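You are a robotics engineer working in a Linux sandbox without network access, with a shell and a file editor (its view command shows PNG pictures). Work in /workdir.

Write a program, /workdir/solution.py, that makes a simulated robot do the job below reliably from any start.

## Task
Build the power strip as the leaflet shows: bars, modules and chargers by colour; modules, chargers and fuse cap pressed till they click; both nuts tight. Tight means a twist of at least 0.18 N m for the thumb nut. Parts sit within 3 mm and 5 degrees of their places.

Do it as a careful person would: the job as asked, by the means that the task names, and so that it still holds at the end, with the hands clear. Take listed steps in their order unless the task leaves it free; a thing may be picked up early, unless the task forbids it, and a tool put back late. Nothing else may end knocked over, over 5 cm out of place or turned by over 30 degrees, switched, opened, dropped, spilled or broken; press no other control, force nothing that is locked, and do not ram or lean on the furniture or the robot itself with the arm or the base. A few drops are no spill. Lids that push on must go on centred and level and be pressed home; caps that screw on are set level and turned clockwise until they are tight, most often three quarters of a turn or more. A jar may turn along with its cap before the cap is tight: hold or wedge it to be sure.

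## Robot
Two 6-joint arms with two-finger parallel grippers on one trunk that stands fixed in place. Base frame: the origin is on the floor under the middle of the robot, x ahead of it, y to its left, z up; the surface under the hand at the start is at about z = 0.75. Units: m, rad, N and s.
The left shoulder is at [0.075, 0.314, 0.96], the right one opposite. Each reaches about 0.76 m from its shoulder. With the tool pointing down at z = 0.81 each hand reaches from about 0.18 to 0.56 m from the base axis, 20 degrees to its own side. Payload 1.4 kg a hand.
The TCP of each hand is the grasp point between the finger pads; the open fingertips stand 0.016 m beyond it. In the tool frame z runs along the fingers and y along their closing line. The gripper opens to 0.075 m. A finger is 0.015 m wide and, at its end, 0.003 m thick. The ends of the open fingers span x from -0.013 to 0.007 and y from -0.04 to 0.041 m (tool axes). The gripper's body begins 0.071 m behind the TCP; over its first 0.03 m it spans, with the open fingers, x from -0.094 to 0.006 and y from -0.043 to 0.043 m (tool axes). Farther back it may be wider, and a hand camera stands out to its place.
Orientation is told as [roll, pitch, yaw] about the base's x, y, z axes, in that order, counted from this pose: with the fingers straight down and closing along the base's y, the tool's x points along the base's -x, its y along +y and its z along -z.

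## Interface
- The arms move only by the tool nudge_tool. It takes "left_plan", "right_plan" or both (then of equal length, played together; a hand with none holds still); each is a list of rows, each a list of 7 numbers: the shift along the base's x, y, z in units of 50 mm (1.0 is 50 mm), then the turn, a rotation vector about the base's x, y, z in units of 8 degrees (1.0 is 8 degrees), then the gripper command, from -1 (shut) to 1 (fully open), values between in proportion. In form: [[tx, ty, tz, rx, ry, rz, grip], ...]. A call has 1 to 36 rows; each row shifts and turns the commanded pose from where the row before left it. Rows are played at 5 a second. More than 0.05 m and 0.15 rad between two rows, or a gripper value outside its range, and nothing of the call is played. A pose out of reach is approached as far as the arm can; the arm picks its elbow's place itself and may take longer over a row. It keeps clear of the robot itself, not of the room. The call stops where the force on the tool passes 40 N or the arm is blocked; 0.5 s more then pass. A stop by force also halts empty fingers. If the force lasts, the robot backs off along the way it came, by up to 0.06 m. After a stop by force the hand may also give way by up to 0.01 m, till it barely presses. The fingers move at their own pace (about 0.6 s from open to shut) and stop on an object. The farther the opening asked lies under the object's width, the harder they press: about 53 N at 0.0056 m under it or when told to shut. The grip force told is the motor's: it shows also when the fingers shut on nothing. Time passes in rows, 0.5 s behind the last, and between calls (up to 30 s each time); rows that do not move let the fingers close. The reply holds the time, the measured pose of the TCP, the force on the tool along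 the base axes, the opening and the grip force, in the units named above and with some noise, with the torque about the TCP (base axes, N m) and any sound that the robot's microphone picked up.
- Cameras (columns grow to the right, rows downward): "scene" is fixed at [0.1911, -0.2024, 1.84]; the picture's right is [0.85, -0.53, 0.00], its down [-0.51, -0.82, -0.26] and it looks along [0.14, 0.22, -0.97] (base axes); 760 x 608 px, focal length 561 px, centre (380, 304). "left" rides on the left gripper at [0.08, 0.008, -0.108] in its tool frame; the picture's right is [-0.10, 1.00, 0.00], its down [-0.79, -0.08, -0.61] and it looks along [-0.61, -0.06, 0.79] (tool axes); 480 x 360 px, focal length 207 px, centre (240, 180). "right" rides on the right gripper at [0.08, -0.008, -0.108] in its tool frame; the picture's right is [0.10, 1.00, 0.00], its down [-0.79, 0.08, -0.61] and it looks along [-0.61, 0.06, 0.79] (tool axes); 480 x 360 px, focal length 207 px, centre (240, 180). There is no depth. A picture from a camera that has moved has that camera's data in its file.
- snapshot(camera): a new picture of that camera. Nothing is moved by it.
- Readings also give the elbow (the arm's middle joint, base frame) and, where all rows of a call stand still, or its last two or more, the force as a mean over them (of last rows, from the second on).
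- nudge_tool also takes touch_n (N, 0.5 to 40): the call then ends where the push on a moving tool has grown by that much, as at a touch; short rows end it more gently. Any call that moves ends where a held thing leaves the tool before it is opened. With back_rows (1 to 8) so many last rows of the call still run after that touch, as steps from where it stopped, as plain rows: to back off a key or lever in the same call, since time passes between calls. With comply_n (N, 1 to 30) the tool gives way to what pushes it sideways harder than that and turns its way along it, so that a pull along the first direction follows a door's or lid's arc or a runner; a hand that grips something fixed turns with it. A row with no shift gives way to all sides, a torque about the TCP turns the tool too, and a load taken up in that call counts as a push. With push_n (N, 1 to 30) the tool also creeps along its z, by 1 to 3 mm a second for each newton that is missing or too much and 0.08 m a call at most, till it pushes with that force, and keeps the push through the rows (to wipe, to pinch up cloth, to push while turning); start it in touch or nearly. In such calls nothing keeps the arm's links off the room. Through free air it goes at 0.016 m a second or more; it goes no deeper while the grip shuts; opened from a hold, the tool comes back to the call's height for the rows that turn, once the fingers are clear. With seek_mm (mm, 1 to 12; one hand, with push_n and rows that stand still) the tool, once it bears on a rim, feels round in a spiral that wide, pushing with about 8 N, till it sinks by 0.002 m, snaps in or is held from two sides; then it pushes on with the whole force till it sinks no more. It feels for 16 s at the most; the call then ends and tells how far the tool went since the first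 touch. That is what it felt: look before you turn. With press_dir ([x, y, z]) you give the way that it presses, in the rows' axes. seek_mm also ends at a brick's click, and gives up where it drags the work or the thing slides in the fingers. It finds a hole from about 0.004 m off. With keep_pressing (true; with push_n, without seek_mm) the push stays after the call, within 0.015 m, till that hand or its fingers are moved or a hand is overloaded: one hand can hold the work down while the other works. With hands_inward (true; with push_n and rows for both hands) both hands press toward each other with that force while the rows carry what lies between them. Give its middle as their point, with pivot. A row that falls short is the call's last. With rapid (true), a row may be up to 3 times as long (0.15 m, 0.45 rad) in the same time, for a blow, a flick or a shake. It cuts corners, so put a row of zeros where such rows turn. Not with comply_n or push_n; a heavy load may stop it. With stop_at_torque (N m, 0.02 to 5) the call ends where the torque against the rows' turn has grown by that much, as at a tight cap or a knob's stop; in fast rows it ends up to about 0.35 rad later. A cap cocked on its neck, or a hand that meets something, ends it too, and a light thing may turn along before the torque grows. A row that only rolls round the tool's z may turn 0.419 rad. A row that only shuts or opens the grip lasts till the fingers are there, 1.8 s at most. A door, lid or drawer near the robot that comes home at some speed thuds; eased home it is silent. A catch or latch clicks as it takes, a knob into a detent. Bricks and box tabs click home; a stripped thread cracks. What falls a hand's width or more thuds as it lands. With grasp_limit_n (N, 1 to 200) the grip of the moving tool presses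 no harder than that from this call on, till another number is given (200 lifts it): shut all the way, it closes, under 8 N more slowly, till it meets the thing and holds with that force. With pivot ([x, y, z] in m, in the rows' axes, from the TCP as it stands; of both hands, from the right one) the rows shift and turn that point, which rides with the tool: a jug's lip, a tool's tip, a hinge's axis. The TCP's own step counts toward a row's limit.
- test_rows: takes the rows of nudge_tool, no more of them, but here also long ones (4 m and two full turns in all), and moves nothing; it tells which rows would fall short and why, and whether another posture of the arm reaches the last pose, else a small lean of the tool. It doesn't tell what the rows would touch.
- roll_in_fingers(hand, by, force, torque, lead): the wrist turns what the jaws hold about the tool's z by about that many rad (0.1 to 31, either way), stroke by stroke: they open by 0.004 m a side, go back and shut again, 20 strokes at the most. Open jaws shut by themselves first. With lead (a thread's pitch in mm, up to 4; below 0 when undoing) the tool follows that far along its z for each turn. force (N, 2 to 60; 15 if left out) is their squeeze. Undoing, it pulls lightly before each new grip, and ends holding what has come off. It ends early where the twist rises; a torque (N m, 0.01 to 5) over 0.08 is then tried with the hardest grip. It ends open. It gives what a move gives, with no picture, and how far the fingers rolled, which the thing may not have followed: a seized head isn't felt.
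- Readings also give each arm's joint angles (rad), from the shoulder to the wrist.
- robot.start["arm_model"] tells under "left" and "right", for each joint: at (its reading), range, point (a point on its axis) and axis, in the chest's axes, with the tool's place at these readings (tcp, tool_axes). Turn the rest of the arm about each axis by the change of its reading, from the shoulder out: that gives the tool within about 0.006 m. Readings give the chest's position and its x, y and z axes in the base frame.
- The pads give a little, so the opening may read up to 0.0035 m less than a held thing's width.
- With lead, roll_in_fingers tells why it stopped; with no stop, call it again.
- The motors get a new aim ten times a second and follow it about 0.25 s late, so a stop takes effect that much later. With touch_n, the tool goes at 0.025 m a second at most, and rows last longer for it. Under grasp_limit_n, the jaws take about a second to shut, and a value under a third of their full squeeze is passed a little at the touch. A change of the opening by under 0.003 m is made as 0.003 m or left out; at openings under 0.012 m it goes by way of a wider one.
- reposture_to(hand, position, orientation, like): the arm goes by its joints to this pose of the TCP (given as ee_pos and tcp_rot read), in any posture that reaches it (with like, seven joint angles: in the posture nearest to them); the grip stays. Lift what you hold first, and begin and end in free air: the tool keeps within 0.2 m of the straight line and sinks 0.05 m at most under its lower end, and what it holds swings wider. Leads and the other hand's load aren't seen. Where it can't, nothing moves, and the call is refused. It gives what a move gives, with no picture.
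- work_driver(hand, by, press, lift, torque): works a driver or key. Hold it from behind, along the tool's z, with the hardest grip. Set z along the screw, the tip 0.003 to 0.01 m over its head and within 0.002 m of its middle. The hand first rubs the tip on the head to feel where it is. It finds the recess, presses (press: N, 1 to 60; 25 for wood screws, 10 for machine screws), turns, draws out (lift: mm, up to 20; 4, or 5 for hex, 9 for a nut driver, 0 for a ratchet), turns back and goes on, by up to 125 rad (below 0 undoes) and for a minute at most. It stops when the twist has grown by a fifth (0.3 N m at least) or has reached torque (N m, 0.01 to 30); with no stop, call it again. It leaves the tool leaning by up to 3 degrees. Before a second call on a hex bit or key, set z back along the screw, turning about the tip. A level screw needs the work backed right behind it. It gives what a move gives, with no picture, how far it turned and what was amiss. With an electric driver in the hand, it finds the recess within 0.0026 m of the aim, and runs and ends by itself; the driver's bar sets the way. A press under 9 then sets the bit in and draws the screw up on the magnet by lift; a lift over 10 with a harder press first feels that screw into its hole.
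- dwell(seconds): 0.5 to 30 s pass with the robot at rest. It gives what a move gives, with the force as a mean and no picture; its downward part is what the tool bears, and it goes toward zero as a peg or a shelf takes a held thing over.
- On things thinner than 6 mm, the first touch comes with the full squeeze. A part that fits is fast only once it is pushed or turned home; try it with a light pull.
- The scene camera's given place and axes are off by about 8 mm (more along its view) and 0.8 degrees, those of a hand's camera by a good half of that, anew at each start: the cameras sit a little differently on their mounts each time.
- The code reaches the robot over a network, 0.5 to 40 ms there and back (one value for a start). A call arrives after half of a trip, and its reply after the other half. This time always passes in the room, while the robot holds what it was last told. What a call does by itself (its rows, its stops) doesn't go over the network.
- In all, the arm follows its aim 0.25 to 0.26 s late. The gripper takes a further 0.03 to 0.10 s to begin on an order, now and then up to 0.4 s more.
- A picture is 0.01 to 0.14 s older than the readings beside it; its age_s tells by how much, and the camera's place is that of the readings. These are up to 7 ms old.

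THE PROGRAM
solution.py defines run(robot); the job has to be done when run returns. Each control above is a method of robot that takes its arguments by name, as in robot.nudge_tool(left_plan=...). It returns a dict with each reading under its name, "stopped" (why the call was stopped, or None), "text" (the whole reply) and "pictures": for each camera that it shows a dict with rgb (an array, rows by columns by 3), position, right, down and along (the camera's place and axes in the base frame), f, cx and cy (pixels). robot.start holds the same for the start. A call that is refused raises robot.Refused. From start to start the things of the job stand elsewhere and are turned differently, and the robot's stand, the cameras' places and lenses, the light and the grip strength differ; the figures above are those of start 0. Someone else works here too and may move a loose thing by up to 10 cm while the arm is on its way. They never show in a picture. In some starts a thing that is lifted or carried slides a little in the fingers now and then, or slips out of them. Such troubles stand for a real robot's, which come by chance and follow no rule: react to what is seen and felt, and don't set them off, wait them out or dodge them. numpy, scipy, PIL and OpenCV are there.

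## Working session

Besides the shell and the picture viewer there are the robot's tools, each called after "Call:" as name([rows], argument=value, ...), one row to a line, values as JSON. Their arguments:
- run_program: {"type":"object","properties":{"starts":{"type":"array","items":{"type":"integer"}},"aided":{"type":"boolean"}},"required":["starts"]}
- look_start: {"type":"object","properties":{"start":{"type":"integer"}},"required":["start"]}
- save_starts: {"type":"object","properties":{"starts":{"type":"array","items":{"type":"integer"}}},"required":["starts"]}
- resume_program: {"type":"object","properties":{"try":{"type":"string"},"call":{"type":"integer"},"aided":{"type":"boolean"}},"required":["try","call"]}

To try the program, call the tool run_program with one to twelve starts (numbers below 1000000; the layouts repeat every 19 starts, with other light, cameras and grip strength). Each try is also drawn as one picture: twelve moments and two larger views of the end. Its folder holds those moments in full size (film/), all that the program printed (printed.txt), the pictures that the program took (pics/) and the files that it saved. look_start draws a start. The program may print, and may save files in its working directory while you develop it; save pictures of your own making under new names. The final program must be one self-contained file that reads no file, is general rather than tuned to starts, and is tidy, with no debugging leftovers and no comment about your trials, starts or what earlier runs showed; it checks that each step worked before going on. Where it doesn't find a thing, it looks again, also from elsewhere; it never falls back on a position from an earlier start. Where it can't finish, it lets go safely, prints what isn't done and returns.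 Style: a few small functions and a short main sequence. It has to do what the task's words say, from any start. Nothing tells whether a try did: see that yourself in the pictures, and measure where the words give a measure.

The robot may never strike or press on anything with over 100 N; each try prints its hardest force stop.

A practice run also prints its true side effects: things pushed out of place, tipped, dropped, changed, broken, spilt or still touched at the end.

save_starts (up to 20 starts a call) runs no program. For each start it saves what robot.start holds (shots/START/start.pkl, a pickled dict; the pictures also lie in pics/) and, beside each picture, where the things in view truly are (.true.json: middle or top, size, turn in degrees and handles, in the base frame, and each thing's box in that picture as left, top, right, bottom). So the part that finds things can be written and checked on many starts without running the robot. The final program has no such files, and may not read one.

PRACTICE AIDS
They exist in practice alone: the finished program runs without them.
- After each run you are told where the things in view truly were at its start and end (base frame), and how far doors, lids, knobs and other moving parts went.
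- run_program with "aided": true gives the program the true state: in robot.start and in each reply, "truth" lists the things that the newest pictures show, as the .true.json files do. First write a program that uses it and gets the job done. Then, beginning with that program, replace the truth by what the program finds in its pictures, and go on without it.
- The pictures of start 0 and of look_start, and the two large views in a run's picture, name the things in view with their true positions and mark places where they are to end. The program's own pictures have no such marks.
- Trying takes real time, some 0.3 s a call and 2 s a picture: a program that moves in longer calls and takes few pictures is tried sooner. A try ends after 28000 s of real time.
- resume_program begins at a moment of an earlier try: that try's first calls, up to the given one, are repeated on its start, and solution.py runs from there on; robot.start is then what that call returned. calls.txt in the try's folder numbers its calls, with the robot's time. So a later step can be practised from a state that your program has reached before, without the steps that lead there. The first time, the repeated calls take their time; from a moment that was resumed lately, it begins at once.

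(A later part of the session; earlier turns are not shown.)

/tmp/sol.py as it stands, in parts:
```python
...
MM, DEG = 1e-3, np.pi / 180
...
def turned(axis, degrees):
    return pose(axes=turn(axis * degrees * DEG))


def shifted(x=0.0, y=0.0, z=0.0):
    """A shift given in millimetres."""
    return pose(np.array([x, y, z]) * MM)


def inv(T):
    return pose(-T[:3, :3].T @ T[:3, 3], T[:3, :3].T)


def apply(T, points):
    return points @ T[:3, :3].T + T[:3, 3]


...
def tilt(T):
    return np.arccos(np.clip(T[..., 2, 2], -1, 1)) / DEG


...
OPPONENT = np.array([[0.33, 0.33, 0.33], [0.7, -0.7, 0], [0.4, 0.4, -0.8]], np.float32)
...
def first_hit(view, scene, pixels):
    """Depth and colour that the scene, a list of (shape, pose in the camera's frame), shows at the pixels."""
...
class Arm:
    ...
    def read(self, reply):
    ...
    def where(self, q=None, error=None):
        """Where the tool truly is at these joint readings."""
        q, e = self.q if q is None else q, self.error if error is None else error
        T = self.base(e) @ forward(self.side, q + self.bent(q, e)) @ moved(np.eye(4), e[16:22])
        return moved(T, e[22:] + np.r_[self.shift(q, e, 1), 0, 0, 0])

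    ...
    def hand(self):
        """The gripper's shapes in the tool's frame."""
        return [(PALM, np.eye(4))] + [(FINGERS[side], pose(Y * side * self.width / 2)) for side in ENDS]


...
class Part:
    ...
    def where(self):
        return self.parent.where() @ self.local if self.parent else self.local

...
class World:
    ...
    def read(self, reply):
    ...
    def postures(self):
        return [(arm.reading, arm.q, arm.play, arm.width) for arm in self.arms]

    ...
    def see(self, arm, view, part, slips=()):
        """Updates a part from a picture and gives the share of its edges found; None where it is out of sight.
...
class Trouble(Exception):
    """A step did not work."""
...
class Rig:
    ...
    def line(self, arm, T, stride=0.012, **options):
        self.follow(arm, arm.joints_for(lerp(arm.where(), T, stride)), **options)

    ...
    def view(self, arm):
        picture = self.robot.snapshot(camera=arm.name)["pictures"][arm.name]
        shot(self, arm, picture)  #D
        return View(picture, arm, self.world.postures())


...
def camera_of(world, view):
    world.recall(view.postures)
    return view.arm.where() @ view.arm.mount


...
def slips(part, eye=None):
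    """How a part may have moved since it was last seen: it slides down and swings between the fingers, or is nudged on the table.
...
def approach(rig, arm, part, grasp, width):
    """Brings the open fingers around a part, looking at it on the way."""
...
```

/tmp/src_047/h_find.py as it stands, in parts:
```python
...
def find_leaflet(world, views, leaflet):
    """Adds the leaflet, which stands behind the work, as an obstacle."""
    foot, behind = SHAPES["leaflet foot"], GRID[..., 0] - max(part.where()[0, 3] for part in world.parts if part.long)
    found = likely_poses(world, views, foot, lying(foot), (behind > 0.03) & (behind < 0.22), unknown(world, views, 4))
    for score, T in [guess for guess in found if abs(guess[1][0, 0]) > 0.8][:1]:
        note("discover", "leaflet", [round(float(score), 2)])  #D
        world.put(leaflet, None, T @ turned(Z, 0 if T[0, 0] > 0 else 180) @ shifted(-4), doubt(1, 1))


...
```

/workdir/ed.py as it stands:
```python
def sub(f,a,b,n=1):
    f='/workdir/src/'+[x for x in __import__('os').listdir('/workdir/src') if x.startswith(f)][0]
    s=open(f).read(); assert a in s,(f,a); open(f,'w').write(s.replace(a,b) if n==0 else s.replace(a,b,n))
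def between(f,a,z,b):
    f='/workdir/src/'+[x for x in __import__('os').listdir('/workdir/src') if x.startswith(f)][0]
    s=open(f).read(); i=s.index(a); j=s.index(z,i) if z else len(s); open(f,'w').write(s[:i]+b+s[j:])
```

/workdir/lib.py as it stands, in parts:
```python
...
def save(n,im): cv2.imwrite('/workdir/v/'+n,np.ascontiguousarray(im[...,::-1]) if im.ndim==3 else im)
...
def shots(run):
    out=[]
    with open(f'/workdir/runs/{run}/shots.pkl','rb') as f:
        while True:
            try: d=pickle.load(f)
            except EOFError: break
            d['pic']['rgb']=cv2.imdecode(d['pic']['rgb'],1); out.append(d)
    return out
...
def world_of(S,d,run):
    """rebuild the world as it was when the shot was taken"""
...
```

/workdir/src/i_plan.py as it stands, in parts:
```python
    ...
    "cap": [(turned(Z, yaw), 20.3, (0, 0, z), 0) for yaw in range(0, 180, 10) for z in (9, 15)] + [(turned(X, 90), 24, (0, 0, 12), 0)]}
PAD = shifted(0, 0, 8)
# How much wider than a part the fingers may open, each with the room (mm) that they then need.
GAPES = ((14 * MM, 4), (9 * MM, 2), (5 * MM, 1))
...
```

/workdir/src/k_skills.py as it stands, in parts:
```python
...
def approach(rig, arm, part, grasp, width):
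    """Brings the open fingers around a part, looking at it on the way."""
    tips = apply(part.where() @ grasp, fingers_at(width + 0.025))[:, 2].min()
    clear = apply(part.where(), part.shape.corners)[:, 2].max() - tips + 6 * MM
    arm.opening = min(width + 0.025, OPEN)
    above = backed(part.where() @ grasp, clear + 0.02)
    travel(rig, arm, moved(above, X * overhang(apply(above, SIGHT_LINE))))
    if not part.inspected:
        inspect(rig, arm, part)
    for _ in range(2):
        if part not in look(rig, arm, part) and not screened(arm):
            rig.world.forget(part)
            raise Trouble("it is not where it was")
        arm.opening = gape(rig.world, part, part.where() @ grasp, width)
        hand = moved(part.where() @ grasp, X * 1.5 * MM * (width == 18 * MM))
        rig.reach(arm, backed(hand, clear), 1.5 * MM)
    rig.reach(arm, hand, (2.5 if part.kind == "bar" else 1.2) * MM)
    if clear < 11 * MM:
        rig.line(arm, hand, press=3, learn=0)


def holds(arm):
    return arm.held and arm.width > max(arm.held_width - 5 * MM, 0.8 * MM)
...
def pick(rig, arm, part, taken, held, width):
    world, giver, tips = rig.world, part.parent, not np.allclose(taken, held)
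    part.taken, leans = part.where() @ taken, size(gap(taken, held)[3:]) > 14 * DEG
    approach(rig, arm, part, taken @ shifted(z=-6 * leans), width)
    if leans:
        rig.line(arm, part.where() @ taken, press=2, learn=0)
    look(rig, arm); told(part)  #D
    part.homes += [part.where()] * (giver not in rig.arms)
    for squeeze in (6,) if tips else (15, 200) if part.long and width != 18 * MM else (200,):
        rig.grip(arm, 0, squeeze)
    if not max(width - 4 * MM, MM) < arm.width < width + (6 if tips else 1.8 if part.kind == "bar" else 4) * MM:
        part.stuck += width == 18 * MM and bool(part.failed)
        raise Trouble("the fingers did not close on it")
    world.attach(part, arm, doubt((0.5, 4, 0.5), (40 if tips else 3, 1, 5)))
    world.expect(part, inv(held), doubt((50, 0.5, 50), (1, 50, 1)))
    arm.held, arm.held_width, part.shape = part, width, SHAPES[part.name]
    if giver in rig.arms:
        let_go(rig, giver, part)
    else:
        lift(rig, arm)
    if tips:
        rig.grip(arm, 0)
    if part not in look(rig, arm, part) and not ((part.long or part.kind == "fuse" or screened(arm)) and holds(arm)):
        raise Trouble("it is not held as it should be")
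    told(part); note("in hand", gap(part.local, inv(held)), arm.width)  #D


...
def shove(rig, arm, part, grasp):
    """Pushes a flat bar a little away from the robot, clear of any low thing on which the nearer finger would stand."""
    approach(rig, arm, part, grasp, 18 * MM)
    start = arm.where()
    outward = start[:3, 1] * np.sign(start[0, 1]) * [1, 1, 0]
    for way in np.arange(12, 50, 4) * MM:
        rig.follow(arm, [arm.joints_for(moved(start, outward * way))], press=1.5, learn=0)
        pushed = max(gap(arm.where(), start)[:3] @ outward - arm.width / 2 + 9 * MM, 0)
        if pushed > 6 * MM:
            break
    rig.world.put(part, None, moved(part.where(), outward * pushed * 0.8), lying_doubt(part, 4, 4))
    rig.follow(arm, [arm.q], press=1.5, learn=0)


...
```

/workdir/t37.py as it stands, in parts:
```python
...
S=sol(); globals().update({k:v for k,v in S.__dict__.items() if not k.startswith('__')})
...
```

View /workdir/v/a.png

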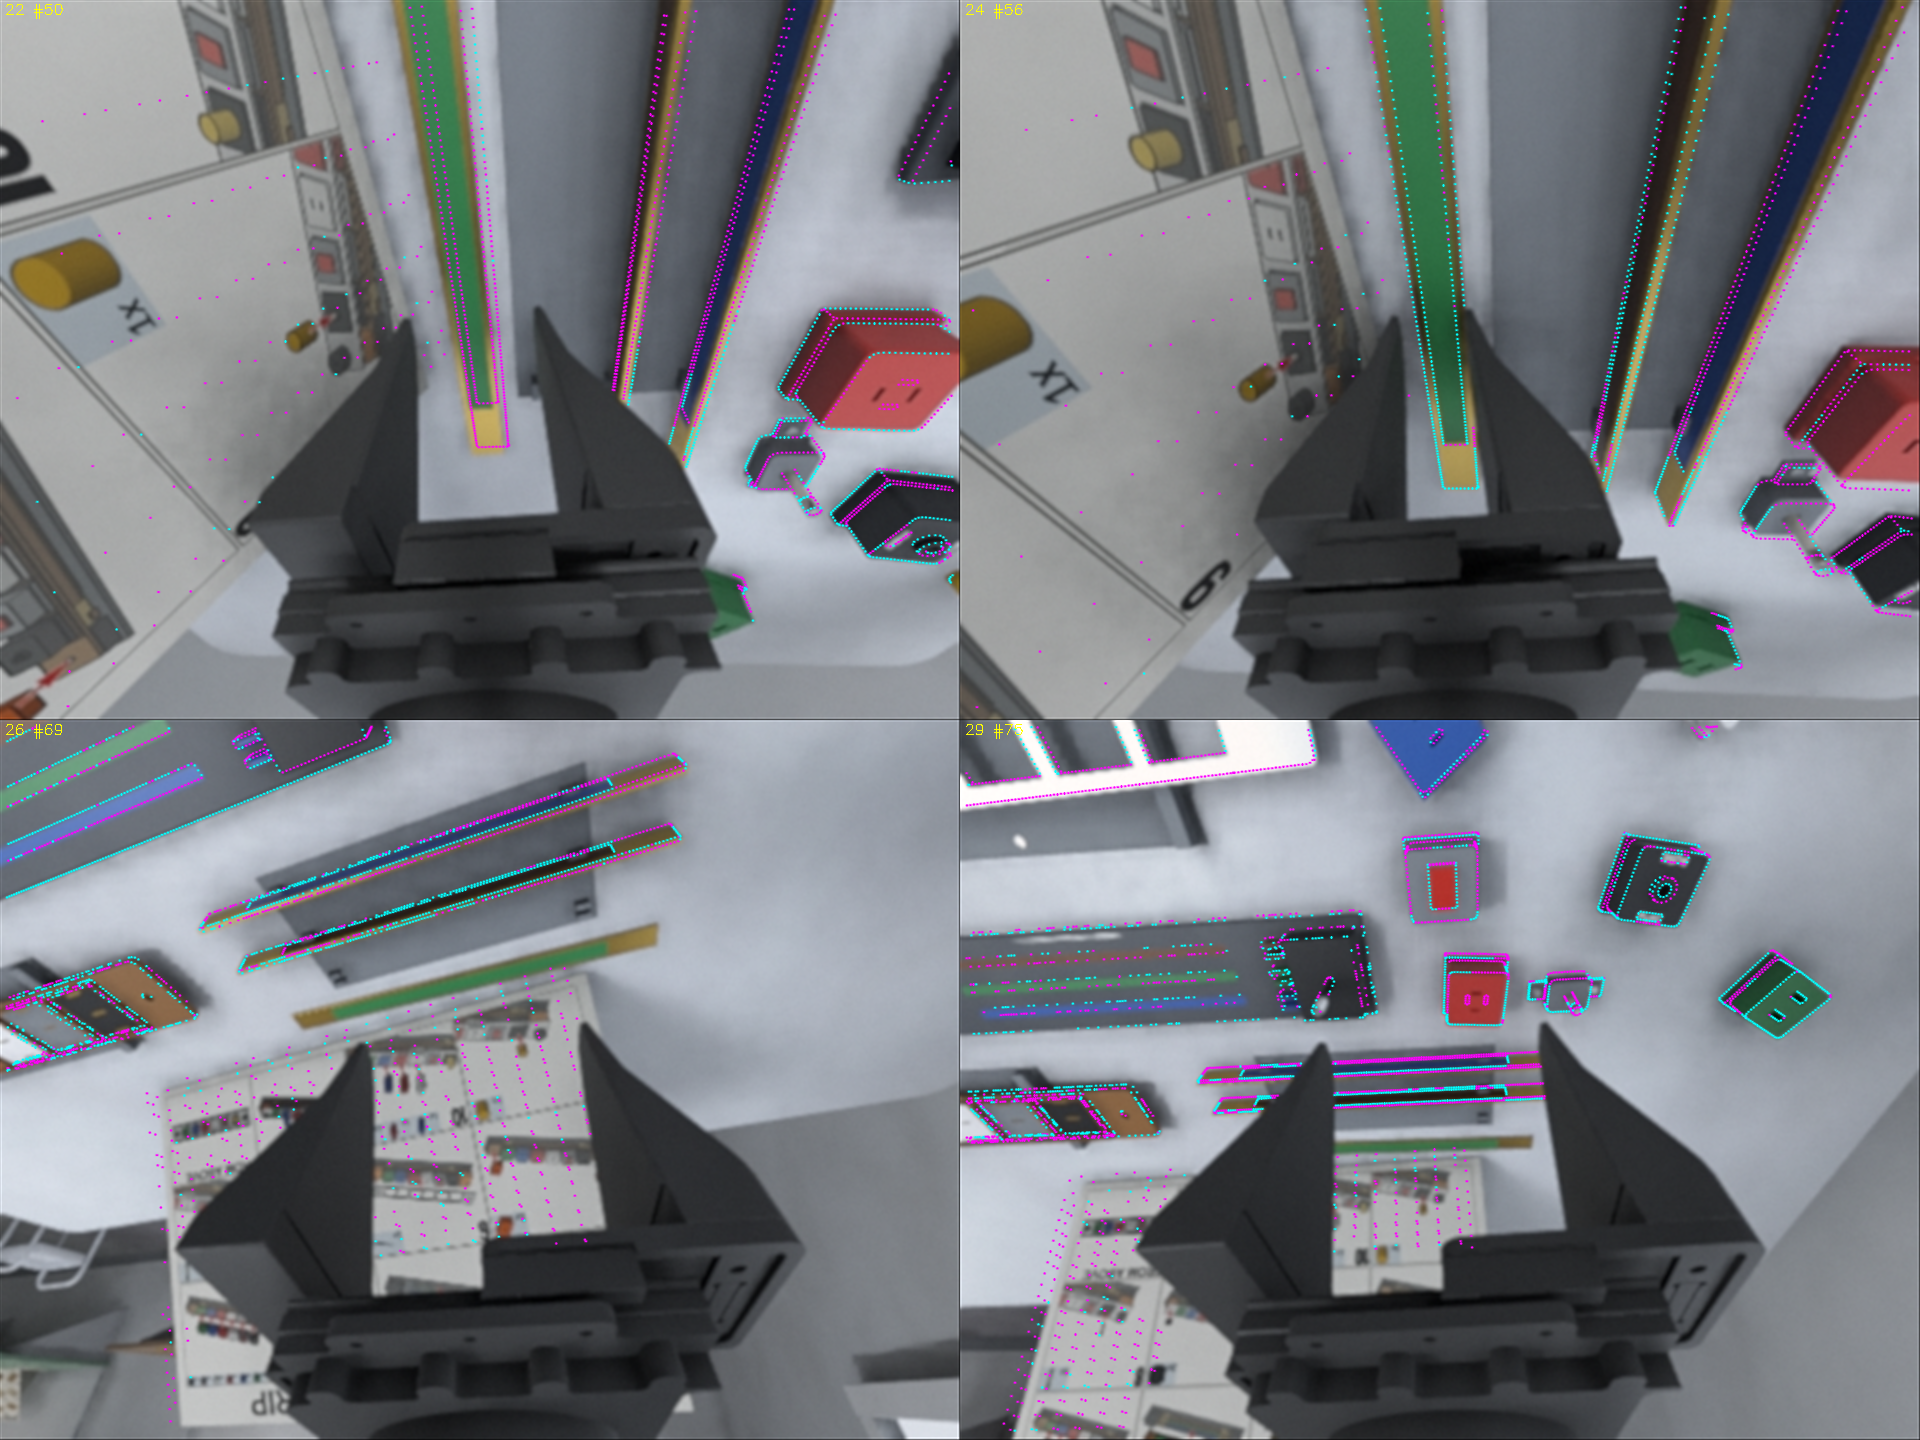

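```bash
cd /workdir && export OMP_NUM_THREADS=1 && python3 - <<'EOF'
from ed import *
sub('h', "turned(Z, 0 if T[0, 0] > 0 else 180) @ shifted(-4)", "turned(Z, 0 if T[0, 0] > 0 else 180)")
sub('k', "X * 1.5 * MM * (width == 18 * MM))", "X * (arm.opening / 2 - 12 * MM) * (width == BAR_HEIGHT))")
sub('k', '''        rig.line(arm, hand, press=3, learn=0)
''', '''        rig.line(arm, hand, press=3, learn=0)
        if width == BAR_HEIGHT and arm.where()[0, 3] > hand[0, 3] + 2 * MM:
            raise Trouble("a finger has come down on it")
''')
sub('k', "Brings the open fingers around a part, looking at it on the way.", "Brings the open fingers around a part, looking at it on the way. By a flat bar the nearer finger keeps close to its edge.")
sub('k', "width == 18 * MM", "width == BAR_HEIGHT", 0)
sub('k', "width != 18 * MM", "width != BAR_HEIGHT", 0)
sub('k', "approach(rig, arm, part, grasp, 18 * MM)", "approach(rig, arm, part, grasp, BAR_HEIGHT)")
sub('k', "- arm.width / 2 + 9 * MM, 0)", "- (arm.width - BAR_HEIGHT) / 2, 0)")
sub('i', "PAD = shifted(0, 0, 8)\n", "PAD, BAR_HEIGHT = shifted(0, 0, 8), 18 * MM\n")
EOF
grep -n "18 \* MM" src/*.py; ./st 047_start214 'install white module' 60 'route|KEEP|miss' 140 | grep -v "see.*\(red\|blue\|grey\|black\|green\|chassis\|deck\)" | head -40; sed -n 105,222p src/h_find.py
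```

```text
src/i_plan.py:85:PAD, BAR_HEIGHT = shifted(0, 0, 8), 18 * MM
src/i_plan.py:128:    costs = np.interp(relief.room(hands, BULK_POINTS, 7), [0, 5 * MM, 18 * MM], [18, 3, 0], np.inf)
===== install white module
way white module 10.559 [(0, 377, 2)] 2 2
#387 432.9 r 17 at [260.1 -479.1 950.2] lag [-2.9 -0.2 1. ] F [0.5 0.5 0.1] w 19.0
#388 439.1 l 28 at [395.1 285.3 824.5] lag [-0.4 -1. 1. ] F [1.4 0.1 -0.3] w 65.0
#389 shot 206 left
see left white module 199 0.6 False [1.9 0.2 -2.6 0.6 -1.3 0.7]
guess white module [398.6 283. 750.1] [0. 0. 1.] 0.6005
see left white module 205 0.63 False [0.9 0. 0.3 -0.2 -0.7 0.1]
guess white module [398.5 283. 750.1] [0. 0. 1.] 0.6277
TROUBLE white module: it lies another way round
way white module 10.6904 [(0, 377, 2)] 2 2
#390 443.4 l 16 at [397.1 281. 822.7] lag [-0.5 -1.1 -0.9] F [-0.5 0.5 0.1] w 65.0
#391 shot 207 left
see left white module 199 0.63 False [0.3 -0.5 -0.4 -0.2 0.5 -0.2]
#392 444.6 l 3 at [394.2 278.8 800.7] lag [-1.4 0.2 -2. ] F [0.2 0.2 1. ] w 54.0
#393 shot 208 left
see left white module 200 0.73 False [0. -0. -0. -0. 0.2 0.1]
#394 446.0 l 3 at [395.6 278.7 778.2] lag [-2.8 0.7 -1.9] F [0.3 0. 0.7] w 54.0
#395 446.9 l 2 at [394.7 278.7 778.1] lag [-0.5 0.2 1. ] F [0.4 -0.6 0.2] w 54.0
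#396 shot 209 left
see left white module 199 0.67 False [0.1 0.1 -0.2 -0. 0.2 0.1]
 TRUE white module est [398.4 283.3 764. ] 133.0 true None
#397 448.7 l 2 {G: 200} at [393.9 277.9 777.8] lag [0.3 0.5 1.2] F [0.4 -0.3 -0.1] w 39.3
#398 450.6 l 7 at [393.3 277.7 808.2] lag [2.5 -0.1 3.2] F [0.7 -0.1 -1.1] w 39.3
#399 shot 210 left
see left white module 190 0.75 False [0.1 0.2 -0. -1. 0.4 0.2]
 TRUE white module est [397.8 283. 794.6] 133.1 true None
in hand [-1.9 0.1 0.7 -0.4 -1. -0. ] 0.0393
#401 460.5 l 43 at [531.4 -54.2 841.1] lag [-0.3 -1.1 -5.2] F [1. -0.9 0. ] w 39.3
#402 464.3 r 16 at [537.8 -231.3 892.7] lag [0.9 -0. -4. ] F [-2.6 -0.1 -0.8] w 19.0
#403 shot 211 right
see right white module 200 0.74 False [0.1 0.4 0. 0.4 0.3 -0.1]
#404 shot 212 left
see left white module 191 0.51 False [0. 0. 0. 0. 0. 0.]
#405 shot 213 left
see left white module 190 0.52 False [0. 0. 0. 0. 0. 0.]
#406 shot 214 right
see right white module 199 0.74 False [0. -0.1 -0.1 0.1 0.1 0. ]
#407 467.1 l 3 at [531.1 -56.7 823.8] lag [-0.6 -0.4 -3. ] F [0. -0.4 0.2] w 39.3
 off 30.8 [-0.2 -1.1 13.5 0.1 0.1 -0. ] [0. -0.] False [0. -0.4 0.2]
def lying_doubt(part, mm, degrees, askew=1):
    return doubt((mm, mm, 0.4 + 0.4 * askew), (1.5 * askew, 0.4 * askew, degrees / 4) if part.long else (0.6 * askew, 0.6 * askew, degrees))


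def usual_rests(part):
    upright = np.eye(4)
    ways = {"chassis": [(upright, 2)], "deck": [(upright, 12)], "plate": [(upright, 12)], "fuse": [(upright, 3)],
            "bar": [(upright, 1.5), (turned(X, 90), 0)], "charger": [(upright, 4), (turned(Y, 90), 0)]}
    return [lying(part.shape, *way) for way in ways.get(part.kind, [(upright, 0)])]


def fallen_rests(part):
    """The further ways in which a part may come to lie once it has been moved."""
    flat, side, end = (np.eye(4), 0), (turned(X, 90), 0), (turned(Y, 90), 0)
    ways = {"bar": [(turned(X, 90), 8)], "deck": [flat], "plate": [flat], "charger": [side], "module": [side, end], "block": [side, end],
            "nut": [(turned(Y, 90) @ turned(Z, 22.5), 0)]}
    return [lying(part.shape, *way) for way in ways.get(part.kind, [end])]


def leaning_on(chassis, part):
    """Guesses at a board that has slid off the chassis and leans on its side."""
    places = product(range(-75, 76, 25), ENDS, ((64, 10, 12), (52, 19, 33))) if part.kind in ("deck", "plate") else []
    return [(chassis.where() @ shifted(x, side * y, z) @ turned(X, -side * roll), doubt((5, 9, 3), (1, 8, 1))) for x, side, (y, z, roll) in places]


def best_views(world, views, points):
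    return sorted(views, key=lambda view: -(clarity(world, view, points[None])[1] ** 0.2).mean())


def agreement(world, views, part, count):
    """Fits a part to the views that show it best, and tells how well its edges and colours are borne out."""
    views, shares, votes = best_views(world, views, apply(part.where(), part.shape.corners))[:count + 2], [], [np.zeros((0, 2))]
    for view in views:
        world.recall(view.postures)
        share = world.see(view.arm, view, part)
        shares += [] if share is None else [share]
        if len(shares) == count or (len(shares) >= 2 and max(shares) < 0.35):
            break
    for view in views if sum(shares) > 0.5 else []:
        camera = camera_of(world, view)
        votes.append(colour_votes(view, part.shape, inv(camera) @ part.where(), world.scene(camera, part)))
    return sum(shares) / max(len(shares), min(2, len(views))) * colour_fit(np.vstack(votes))


def overlaps(world, part, T):
    """Tells whether a part at this pose would lie within the table or another thing."""
    middle, margin = apply(T, part.shape.body.mean(0)), np.ptp(part.shape.body, axis=0).min() / 3
    inner = [(apply(inv(other.where()), middle), other.shape.body) for other in world.parts if other is not part]
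    sunken = apply(T, part.shape.corners)[:, 2].min() < TABLE - 7 * MM
    return sunken or any(((point > body.min(0) - margin) & (point < body.max(0) + margin)).all() for point, body in inner)


def settle_on(world, views, part, guesses, record=0.5):
    """Puts a part where the best of the guesses, each a pose and its doubt, leads; it counts as not found if none fits the views."""
    world.forget(part)
    before = best = world.saved()
    for T, spread in guesses:
        world.restore(before)
        world.put(part, None, T, spread)
        share = agreement(world, views, part, 4) - 0.01 * (spread[4] / DEG - 0.6)
        note("guess", part.name, T[:3, 3] * 1e3, T[2, :3], share)  #D
        if share > record and not (part.dropped and overlaps(world, part, part.where())):
            record, best = share, world.saved()
    world.restore(best)
    return part in world.parts


def unknown(world, views, margin=1):
    return {view: uncovered(view, world.scene(camera_of(world, view)), margin) for view in views}


def guesses_in(world, views, part, rests, region, spread, masked=True):
    """Guesses at where a part lies in one of these ways."""
    masks, poses = masked and unknown(world, views), []
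    for rest in rests:
        found = [guess for guess in likely_poses(world, views, part.shape, rest, region, masks) if not overlaps(world, part, guess[1])]
        poses += [T for score, T in found[:5] if score > max(found[0][0] - 0.15, 0.07)]
        note("discover", part.name, [round(float(g[0]), 2) for g in found[:5]])  #D
    return [(other, spread) for T in poses for other in lookalikes(part, T)]


def lookalikes(part, T):
    """A pose, and those that are easily mistaken for it."""
    if part.kind == "bar" and (T[2, 2] > 0.5 or T[2, 3] < TABLE + 3 * MM):
        return [pose([*T[:2, 3], 0]) @ turned(Z, heading(T[:3, 0])) @ rest for rest in usual_rests(part)]
    yaws = (0,) if part.long else (0, 180) if T[2, 2] < 0.5 else (0, 90) if part.kind == "module" else (0,)
    middle = pose(apply(T, part.shape.body.mean(0)))
    return [middle @ turned(Z, yaw) @ inv(middle) @ T for yaw in yaws]


TUMBLES = [turned(Z, yaw) @ turned(axis, tilt) for axis, tilt, yaws in
           ((X, 0, 180), (X, 45, 360), (Y, 45, 360), (X, 90, 180), (Y, 90, 180)) for yaw in range(0, yaws, yaws // 6)]
FLIPS = [turned(X, roll) @ turned(Z, yaw) for roll in (0, 180) for yaw in (0, 90)]


def support(sights, shape, T):
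    """By how much the edges that bear a pose out outweigh those that are missing."""
    seen = [(visible_edges(view, shape, frame @ T, others), frame @ T) for view, frame, others in sights]
    return sum(edges.weight.sum() * (edges.scores(shown[None], 1.0)[0] - 0.3) for edges, shown in seen if len(edges.points))


def tumbled(world, views, part, place):
    """A guess at how a small part lies that may be turned any way about a place. A block is alike from above and below."""
    middle = pose(part.shape.middle)
    poses, views = [pose(place) @ inv(middle)], best_views(world, views, place + part.shape.corners - part.shape.middle)[:3]
    sights = [(view, inv(camera_of(world, view)), world.scene(camera_of(world, view), part)) for view in views]
    for turns, spread in ((TUMBLES, doubt(7, 13)), (FLIPS, doubt(2.5, 5))):
        poses = [best_guess(sights, part.shape, T @ middle @ axes @ inv(middle), np.diag(spread ** 2)) for T in poses for axes in turns]
        poses = sorted(poses, key=lambda T: -support(sights, part.shape, T))[:3]
    return poses[0] @ middle @ turned(X, 180 * (part.kind == "block" and tilt(poses[0]) > 90)) @ inv(middle), doubt(1.5, 3)


def with_tumbles(world, views, part, guesses):
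    """Some guesses and, for each of their places, the best of all ways to lie there. The fuse is too slim for that."""
    places = [apply(T, part.shape.middle) for T, _ in guesses if part.kind != "fuse"]
    return guesses + [tumbled(world, views, part, place) for k, place in enumerate(places) if all(size(place - p) > 0.018 for p in places[:k])]
```

```bash
cd /workdir && export OMP_NUM_THREADS=1 && python3 sh.py 047_start214 206 207 -s 4 -c 170,110,320,230 && sed -n 1,125p src/d_view.py && grep -n "def module_solids" -A16 src/c_parts.py; grep -n "module\"" src/c_parts.py
```

```text
# ---------------------------------------------------------------- pictures

OPPONENT = np.array([[0.33, 0.33, 0.33], [0.7, -0.7, 0], [0.4, 0.4, -0.8]], np.float32)


class View:
    """One picture, in brightness and two colour channels, scaled so that the table is white."""

    def __init__(self, picture, arm=None, postures=None):
        self.arm, self.postures, self.free = arm, postures, None
        self.focal, self.centre = picture["f"], np.array([picture["cx"], picture["cy"]]) - 0.5
        rgb = np.asarray(picture["rgb"], np.float32)
        self.extent = np.array(rgb.shape[1::-1])
        few = rgb[::4, ::4].reshape(-1, 3)
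        grey = few[np.ptp(few, axis=1) <= 0.3 * few.max(1) + 5]
        low, high = np.percentile(grey.sum(1), [70, 92])
        white = grey[(grey.sum(1) >= low) & (grey.sum(1) <= high)].mean(0)
        self.image = rgb / np.maximum(white, 40) @ OPPONENT.T

    def pixels(self, points):
        return self.centre + self.focal * points[..., :2] / np.maximum(points[..., 2:], 1e-3)

    def rays(self, pixels):
        return np.c_[(pixels - self.centre) / self.focal, np.ones(len(pixels))]

    def inside(self, pixels, margin=3):
        return ((pixels >= margin) & (pixels <= self.extent - 1 - margin)).all(-1)

    @lru_cache(12)
    def slopes(self, blur):
        smooth = cv2.GaussianBlur(self.image, (0, 0), blur)
        return [cv2.Scharr(smooth, -1, k, 1 - k, scale=np.hypot(blur, 1.1) * 2.5 / 32) for k in (1, 0)]

    def change(self, pixels, across, blur):
        """Change of colour over an edge at these pixels (samples x places x 2), along each sample's normal."""
        pixels = np.ascontiguousarray(pixels, np.float32)
        return sum(cv2.remap(slope, pixels, None, cv2.INTER_LINEAR) * across[:, k, None, None].astype(np.float32)
                   for k, slope in enumerate(self.slopes(blur)))


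def first_hit(view, scene, pixels):
    """Depth and colour that the scene, a list of (shape, pose in the camera's frame), shows at the pixels."""
    depth, colour = np.full(len(pixels), 9.0), np.ones((len(pixels), 3))
    for shape, T in scene:
        corners = apply(T, shape.corners)
        box = view.pixels(corners)
        near = np.flatnonzero(((pixels >= box.min(0)) & (pixels <= box.max(0))).all(1))
        if len(near) and corners[:, 2].max() > 0:
            hit, solid = shape.cast(T, view.rays(pixels[near]))
            closer = hit < depth[near]
            depth[near[closer]], colour[near[closer]] = hit[closer], shape.colours[solid[closer]]
    return depth, colour


def visible_edges(view, shape, T, others=(), most=500):
    """The edge points of a shape at T that nothing hides from the view."""
    points, faces = apply(T, shape.points), shape.faces @ T[:3, :3].T
    facing = np.einsum("nfk,nk->nf", faces, points) < 0
    rim, outward = facing[:, 0] != facing[:, 1], unit(faces.sum(1))
    sharp = (faces[:, 0] * faces[:, 1]).sum(1) < 0.8
    keep = np.flatnonzero((rim | (sharp & facing.all(1))) & (points[:, 2] > 0.02) & view.inside(view.pixels(points)))
    keep = keep[np.argsort(np.random.default_rng(0).random(len(keep)) * points[keep, 2] ** 2)[:3 * most]]
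    points, outward, radius = points[keep], outward[keep], shape.radius[keep] * sharp[keep, None]
    side = unit(np.cross(points, shape.tangents[keep] @ T[:3, :3].T))
    side *= np.where((side * outward).sum(1) < 0, -1, 1)[:, None]
    across = unit(side[:, :2])
    probes = view.pixels(points) + np.array([-1.3, -0.25, 0.25, 1.3])[:, None, None] * across
    depth, colour = first_hit(view, [(shape, T), *others], probes.reshape(-1, 2))
    depth, colour = depth.reshape(4, -1) - points[:, 2], colour.reshape(4, -1, 3)
    slack = np.where(sharp[keep], 1.5, 6) * points[:, 2] / view.focal
    contrast = (colour[2] + colour[3] - colour[0] - colour[1]) / 2 @ OPPONENT.T
    bend = np.abs(depth[0] - depth[1] - depth[2] + depth[3]) + np.abs(depth[1] - depth[2] - (depth[0] - depth[3]) / 5.2)
    own = (colour[1] == shape.colours[shape.owner[keep]]).all(1)
    good = own & (depth[1:3].min(0) > -slack) & (depth.min(0) > -6 * slack) & ((size(contrast) > 0.05) | (bend > 0.4 * slack))
    contrast[(colour[1:3] == COLOURS["chrome"]).all(2).any(0)] = 0
    contrast[(colour[1:3] == COLOURS["brass"]).all(2).any(0), 0] = 0
    points += radius * (np.where(rim[keep, None], side, outward) - 1.41 * outward)
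    good = np.flatnonzero(good)[:most]
    return Edges(view, apply(inv(T), points[good]), across[good], contrast[good], keep[good])


class Edges:
    """Edge points of one thing, their normals in a view, and the change of colour expected over each."""

    def __init__(self, view, points, across, contrast, index=None):
        self.view, self.points, self.across, self.plain, self.index = view, points, across, size(contrast) < 0.16, index
        self.gain = np.ones(contrast.shape, np.float32)
        self.gain[:, 0] = np.where(size(contrast[:, 1:]) > 0.14, np.minimum(2 * np.abs(contrast[:, 0]), 0.5), 1)
        self.contrast = np.float32(contrast * self.gain)
        self.weight = np.where(self.plain, 0.4, 1.0)

    def strength(self, pixels, blur):
        """How like its expected edge each point's surroundings are at these pixels; 1 is a clear edge."""
        change = self.view.change(pixels, self.across, blur) * self.gain[:, None]
        along = np.einsum("nkc,nc->nk", change, unit(self.contrast))
        astray = np.sqrt(np.maximum(np.einsum("nkc,nkc->nk", change, change) - along ** 2, 0))
        coloured = (along - 0.6 * astray) / (0.03 + 0.25 * size(self.contrast)[:, None])
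        return np.where(self.plain[:, None], np.abs(change[..., 0]) / 0.09, np.maximum(coloured, 0))

    def scores(self, poses, blur):
        """Share of the edges that the picture bears out, for each of many poses."""
        points = np.einsum("kij,nj->nki", poses[:, :3, :3], self.points, optimize=True) + poses[:, :3, 3]
        return self.weight @ np.tanh(0.6 * self.strength(self.view.pixels(points), blur)) / max(self.weight.sum(), 1e-9)

    def offsets(self, T, reach):
        """Pixels from each point to the nearest fitting edge, its weight, and how a step of T changes them."""
        points = apply(T, self.points)
        steps = np.arange(-reach - 0.5, reach + 0.6, 0.5)
        s = self.strength(self.view.pixels(points)[:, None] + steps[:, None] * self.across[:, None], 0.7)
        peak = (s[:, 1:-1] >= s[:, :-2]) & (s[:, 1:-1] > s[:, 2:]) & (s[:, 1:-1] > 0.45)
        merit = peak * np.tanh(0.6 * s[:, 1:-1]) * np.exp(-0.8 * (steps[1:-1] / reach) ** 2)
        row, best = np.arange(len(s)), merit.argmax(1) + 1
        before, top, after = s[row, best - 1], s[row, best], s[row, best + 1]
        offset = steps[best] + 0.25 * np.clip((after - before) / np.maximum(2 * top - before - after, 1e-6), -1, 1)
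        pull = np.c_[self.across, -(self.across * points[:, :2]).sum(1) / points[:, 2]] * self.view.focal / points[:, 2:]
        slope = np.c_[pull, np.cross(points - T[:3, 3], pull)]
        return offset, self.weight * (merit.max(1) > 0) * np.minimum(top, 1), slope


def best_guess(sights, shape, T, spread):
    """The best-fitting of many poses drawn around T with this covariance, narrowed down round by round.

    Each sight is a view, the pose of T's frame before its camera, and the other shapes that it shows."""
    random, root = np.random.default_rng(1), np.linalg.cholesky(spread + 1e-14 * np.eye(6))
    mean, shrunk, best = np.zeros(6), np.eye(6), T
38:def module_solids(colour):
39-    labels = [decal(oblong(15, 4.4), 28, "grey", (0, 16.1 * end)) for end in ENDS]
40-    tops = {"black": [prism(disc(13.6), 28, 32, "black"), decal(disc(7.4, 12), 32, "hole"), *labels],
41-            "grey": [prism(oblong(15.6, 23.7), 28, 30.5, "red")],
42-            "green": [decal(oblong(4.6, 12.4), 28, "hole", (8 * end, 0)) for end in ENDS]}
43-    slots = [decal(oblong(7, 2.4), 28, "hole", (0, 6.35 * end)) for end in ENDS]
44-    body = [prism(oblong(44, 44), 0, 8, colour, radius=0.5), prism(oblong(40, 40, 3), 8, 28, colour, radius=0.5)]
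45-    return body + tops.get(colour, slots)
46-
47-
48-def plate_solids():
49-    solids = [prism(oblong(8.7, 41.3), 0, 4, "silver", (x, 0)) for x in range(-100, 101, 50)]
50-    for end in ENDS:
51-        outline = [p for p in oblong(380, 58, 4) if p[0] * end > 0] + [(end * 145.65, side * 29) for side in ENDS]
52-        solids += [prism(outline, 0, 4, "silver"), decal(disc(6.2, 12), 4, "slate", (end * STUD, 0)),
53-                   prism(oblong(291.3, 8.35), 0, 4, "silver", (0, end * 24.825))]
54-    return solids
85:    **{colour + " module": module_solids(colour) for colour in BAYS},
```

View /workdir/v/a.png

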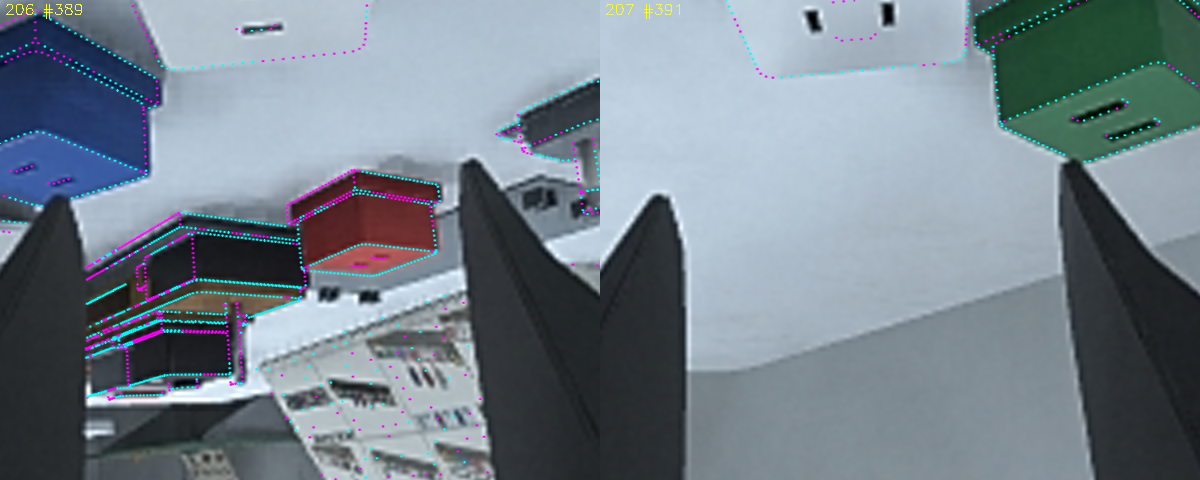

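```bash
cd /workdir && export OMP_NUM_THREADS=1 && cat t37.py | head -30; python3 - <<'EOF'
from ed import *
sub('h', 'TUMBLES = [', '''def markings(world, view, part, yaw):
    """How well the markings on a module's top match the picture, were it turned by this yaw."""
    T, line = inv(camera_of(world, view)) @ part.where() @ turned(Z, yaw), np.arange(-19.5, 20, 0.5)
    pixels = view.pixels(apply(T, np.array([(x, y, 28) for x in line for y in line]) * MM)).reshape(len(line), -1, 2).astype(np.float32)
    inner = pixels[5:-5, 5:-5]
    expected = (first_hit(view, [(part.shape, T)], inner.reshape(-1, 2))[1] @ OPPONENT.T).reshape(*inner.shape[:2], 3)
    return cv2.matchTemplate(cv2.remap(view.image, pixels, None, cv2.INTER_LINEAR), np.float32(expected), cv2.TM_CCOEFF_NORMED).max()


TUMBLES = [''')
EOF
grep -n "def camera_of" -A6 src/*.py
cat > t75.py <<'EOF'
from t37 import *
import glob,re
S.note=lambda *a:None
res={}
for run in sorted(glob.glob('runs/04[257]_start*')+glob.glob('runs/039_start*')):
    run=run[5:]
    L=open(f'runs/{run}/log.txt').read().split('\n'); want=[]; cur=None
    for l in L:
        if l.startswith('way') and 'module' in l: cur=' '.join(l.split()[1:3])
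        if 'grasp_limit' in l or l.startswith('TROUBLE'): cur=None
        m=re.match(r'#\d+ shot (\d+)',l)
        if m and cur: want.append((int(m[1]),cur))
    try: sh=shots(run)
    except Exception as e: print(run,'no shots'); continue
    for i,name in want:
        w,arm,v=world_of(S,sh[i],run); v.postures=w.postures()
        P=[p for p in w.parts if p.name==name]
        if not P or tilt(P[0].where())>35: continue
        p=P[0]; s=w.see(arm,v,p,S.slips(p,arm)) or 0
        if s<p.proof: continue
        a,b=[S.markings(w,v,p,y) for y in (0,90)]
        res.setdefault(name,[]).append((max(a,b),min(a,b)))
        if b>a-0.2 or max(a,b)<.45: print(run,i,name,round(s,2),round(float(a),2),round(float(b),2))
    del sh
for k,v in res.items():
    v=np.array(v); print(k,len(v),'best min/med',v[:,0].min().round(2),np.median(v[:,0]).round(2),'other max',v[:,1].max().round(2),'margin',(v[:,0]-v[:,1]).min().round(2))
EOF
time python3 t75.py | tail -70
```

```text
from lib import *
import sys,glob
S=sol(); globals().update({k:v for k,v in S.__dict__.items() if not k.startswith('__')})
np.set_printoptions(precision=3,suppress=True)
def state(f):
    class R: start=None; Refused=Exception
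    return S.revive(R,open(glob.glob(f)[0],'rb').read())[0]
if __name__=='__main__':
  rig=state('runs/034_start81/state_224_trouble.pkl'); w=rig.world
  part=[p for p in w.parts if p.name=='deck'][0]
  print(part.where(), rig.chassis.where())
  G=Grasps(part); h=part.where()@G.taken; g=rig.chassis.where()@seats(part)[0]@G.held
  R=Relief(w,[part])
  for a in w.arms:
    c0=reach_costs(a,h,.015); c1=reach_costs(a,g,.045)
    print(a.name,np.isfinite(c0).sum(),np.isfinite(c1).sum(),np.isfinite(c0+c1).sum(), a.error[6:12]/DEG, a.error[:3]*1e3)
    for i in np.flatnonzero(np.isfinite(c0))[::12]:
        print(i,G.widths[i],c0[i],c1[i],crowd_costs(R,h[[i]],G.widths[[i]]),crowd_costs(R,g[[i]],G.widths[[i]]),(a.joints_for(h[i])/DEG).round(),(a.joints_for(g[i])/DEG).round())
src/h_find.py:7:def camera_of(world, view):
src/h_find.py-8-    world.recall(view.postures)
src/h_find.py-9-    return view.arm.where() @ view.arm.mount
src/h_find.py-10-
src/h_find.py-11-
src/h_find.py-12-def uncovered(view, scene, margin):
src/h_find.py-13-    """A mask of the pixels that lie clear of the scene's shapes."""
042_start197 159 blue module 0.9 0.39 -0.02
042_start197 189 red module 0.71 0.45 0.03
042_start197 190 red module 0.82 0.43 0.02
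042_start197 208 white module 0.9 0.16 0.03
042_start198 153 grey module 0.89 0.53 0.36
042_start198 154 grey module 0.91 0.53 0.36
045_start200 173 white module 0.7 0.39 0.01
045_start200 191 red module 0.83 0.4 0.05
045_start200 192 red module 0.88 0.37 0.04
045_start202 184 white module 0.78 0.41 0.06
045_start202 185 white module 0.81 0.41 0.06
045_start202 186 white module 0.84 0.28 0.01
045_start202 187 white module 0.93 0.4 -0.08
045_start202 192 white module 0.72 0.33 0.02
045_start202 208 red module 0.79 0.32 -0.01
045_start202 209 red module 0.78 0.31 -0.01
045_start202 210 red module 0.8 0.27 0.02
045_start202 211 red module 0.78 0.45 0.02
045_start202 227 blue module 0.82 0.39 0.04
045_start202 228 blue module 0.84 0.39 0.05
045_start203 176 white module 0.86 0.38 0.02
045_start203 177 white module 0.83 0.38 -0.01
045_start203 182 white module 0.91 0.4 0.01
045_start203 222 red module 0.86 0.33 0.01
045_start203 240 blue module 0.85 0.38 0.03
045_start205 213 white module 0.86 0.42 0.0
045_start205 214 white module 0.9 0.36 0.01
045_start205 271 blue module 0.92 0.41 0.04
045_start207 174 white module 0.91 0.35 0.04
045_start207 175 white module 0.88 0.4 -0.05
045_start207 202 red module 0.87 0.43 -0.02
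045_start208 180 red module 0.85 0.19 0.03
045_start208 190 red module 0.89 0.4 -0.04
045_start209 172 white module 0.87 0.34 0.0
045_start209 173 white module 0.93 0.36 -0.01
045_start209 213 blue module 0.93 0.4 0.02
045_start209 214 blue module 0.94 0.37 0.03
047_start210 183 red module 0.86 0.41 0.04
047_start210 184 red module 0.89 0.37 0.04
047_start210 200 blue module 0.82 0.37 0.03
047_start210 201 blue module 0.83 0.37 0.04
047_start210 202 blue module 0.84 0.44 0.03
047_start210 203 blue module 0.87 0.3 0.03
047_start211 172 white module 0.89 0.45 -0.05
047_start211 192 red module 0.92 0.3 0.01
047_start211 193 red module 0.89 0.31 0.0
047_start211 194 red module 0.9 0.35 0.03
047_start213 218 blue module 0.87 0.37 0.03
047_start213 219 blue module 0.86 0.37 0.03
047_start214 207 white module 0.65 0.05 0.8
047_start214 208 white module 0.73 0.02 0.86
047_start214 209 white module 0.64 0.02 0.81
047_start214 231 red module 0.82 0.45 0.02
047_start215 168 white module 0.8 0.43 0.09
047_start215 169 white module 0.81 0.43 0.09
047_start215 185 red module 0.86 0.26 0.02
047_start215 186 red module 0.87 0.26 0.02
047_start215 204 blue module 0.88 0.41 -0.01
047_start215 205 blue module 0.88 0.32 0.02
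047_start217 161 grey module 0.91 0.57 0.39
047_start217 162 grey module 0.9 0.57 0.39
047_start219 191 white module 0.75 0.41 0.02
047_start219 209 red module 0.82 0.39 0.04
047_start219 210 red module 0.88 0.36 0.05
black module 146 best min/med 0.67 0.86 other max 0.24 margin 0.47
grey module 144 best min/med 0.27 0.87 other max 0.59 margin 0.08
white module 167 best min/med 0.16 0.63 other max 0.11 margin 0.13
red module 153 best min/med 0.19 0.59 other max 0.11 margin 0.15
blue module 167 best min/med 0.14 0.64 other max 0.09 margin 0.06
green module 202 best min/med 0.62 0.87 other max 0.11 margin 0.51
real	2m0.589s
user	1m57.066s
sys	0m4.352s
```

```bash
cd /workdir && export OMP_NUM_THREADS=1 && cat > t76.py <<'EOF'
from t37 import *
S.note=lambda *a:None
ims=[]
for run,i,name in [('042_start197',208,'white module'),('045_start208',180,'red module'),('047_start215',185,'red module'),('045_start202',186,'white module'),('047_start210',203,'blue module'),('047_start217',161,'grey module')]:
    sh=shots(run); w,arm,v=world_of(S,sh[i],run); v.postures=w.postures()
    p=[p for p in w.parts if p.name==name][0]; w.see(arm,v,p,S.slips(p,arm))
    T=inv(camera_of(w,v))@p.where(); line=np.arange(-25,25,.2)
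    px=v.pixels(apply(T,np.array([(x,y,28) for x in line for y in line])*MM)).reshape(len(line),-1,2).astype(np.float32)
    ims.append(np.vstack([cv2.remap(sh[i]['pic']['rgb'],px,None,cv2.INTER_LINEAR),cv2.resize(sh[i]['pic']['rgb'],(250,188))]))
save('a.png',np.hstack(ims))
EOF
python3 t76.py
```

```text
(no output)
```

View /workdir/v/a.png

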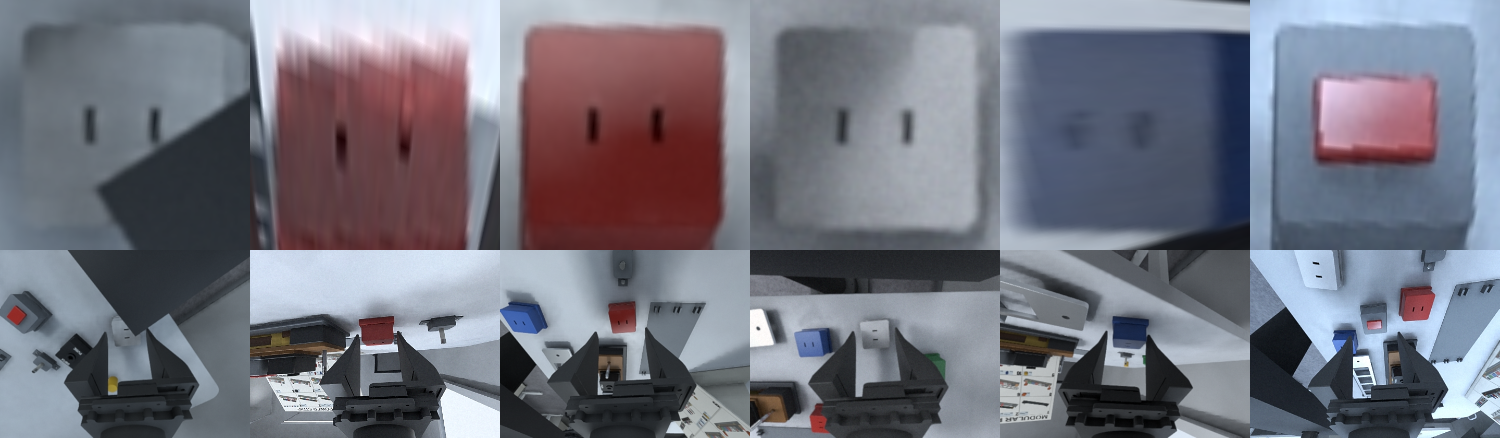

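```bash
cd /workdir && export OMP_NUM_THREADS=1 && python3 - <<'EOF'
from ed import *
between('h', 'def markings(', 'TUMBLES = [', '''def markings(view, shape, T):
    """How well the picture shows the markings on the top of a module at this pose before the camera."""
    line = np.arange(-19, 19.5, 0.5)
    pixels = np.float32(view.pixels(apply(T, np.array([(x, y, 28) for x in line for y in line]) * MM)))
    tops = cv2.remap(view.image, pixels[None], None, cv2.INTER_LINEAR), np.float32(first_hit(view, [(shape, T)], pixels)[1] @ OPPONENT.T)
    seen, expected = [np.subtract(*[cv2.GaussianBlur(top.reshape(len(line), -1, 3), (0, 0), blur) for blur in (1, 5)]) for top in tops]
    return cv2.matchTemplate(seen, expected[5:-5, 5:-5], cv2.TM_CCOEFF_NORMED).max()


''')
EOF
sed -i 's/S.markings(w,v,p,y)/S.markings(v,p.shape,inv(arm.where()@arm.mount)@p.where()@turned(Z,y))/; s/if b>a-0.2 or max(a,b)<.45/if b>a-0.2/' t75.py; python3 t75.py | tail -70
```

```text
039_start144 161 grey module 0.9 0.28 0.08
039_start144 162 grey module 0.91 0.27 0.08
042_start197 157 blue module 0.78 0.0 0.85
047_start214 207 white module 0.65 0.01 0.94
047_start214 208 white module 0.73 0.02 0.93
047_start214 209 white module 0.64 0.02 0.91
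black module 146 best min/med 0.66 0.83 other max 0.15 margin 0.6
grey module 144 best min/med 0.27 0.73 other max 0.18 margin 0.19
white module 167 best min/med 0.63 0.95 other max 0.07 margin 0.56
red module 153 best min/med 0.42 0.85 other max 0.06 margin 0.39
blue module 167 best min/med 0.4 0.86 other max 0.06 margin 0.37
green module 202 best min/med 0.76 0.92 other max 0.1 margin 0.68
```

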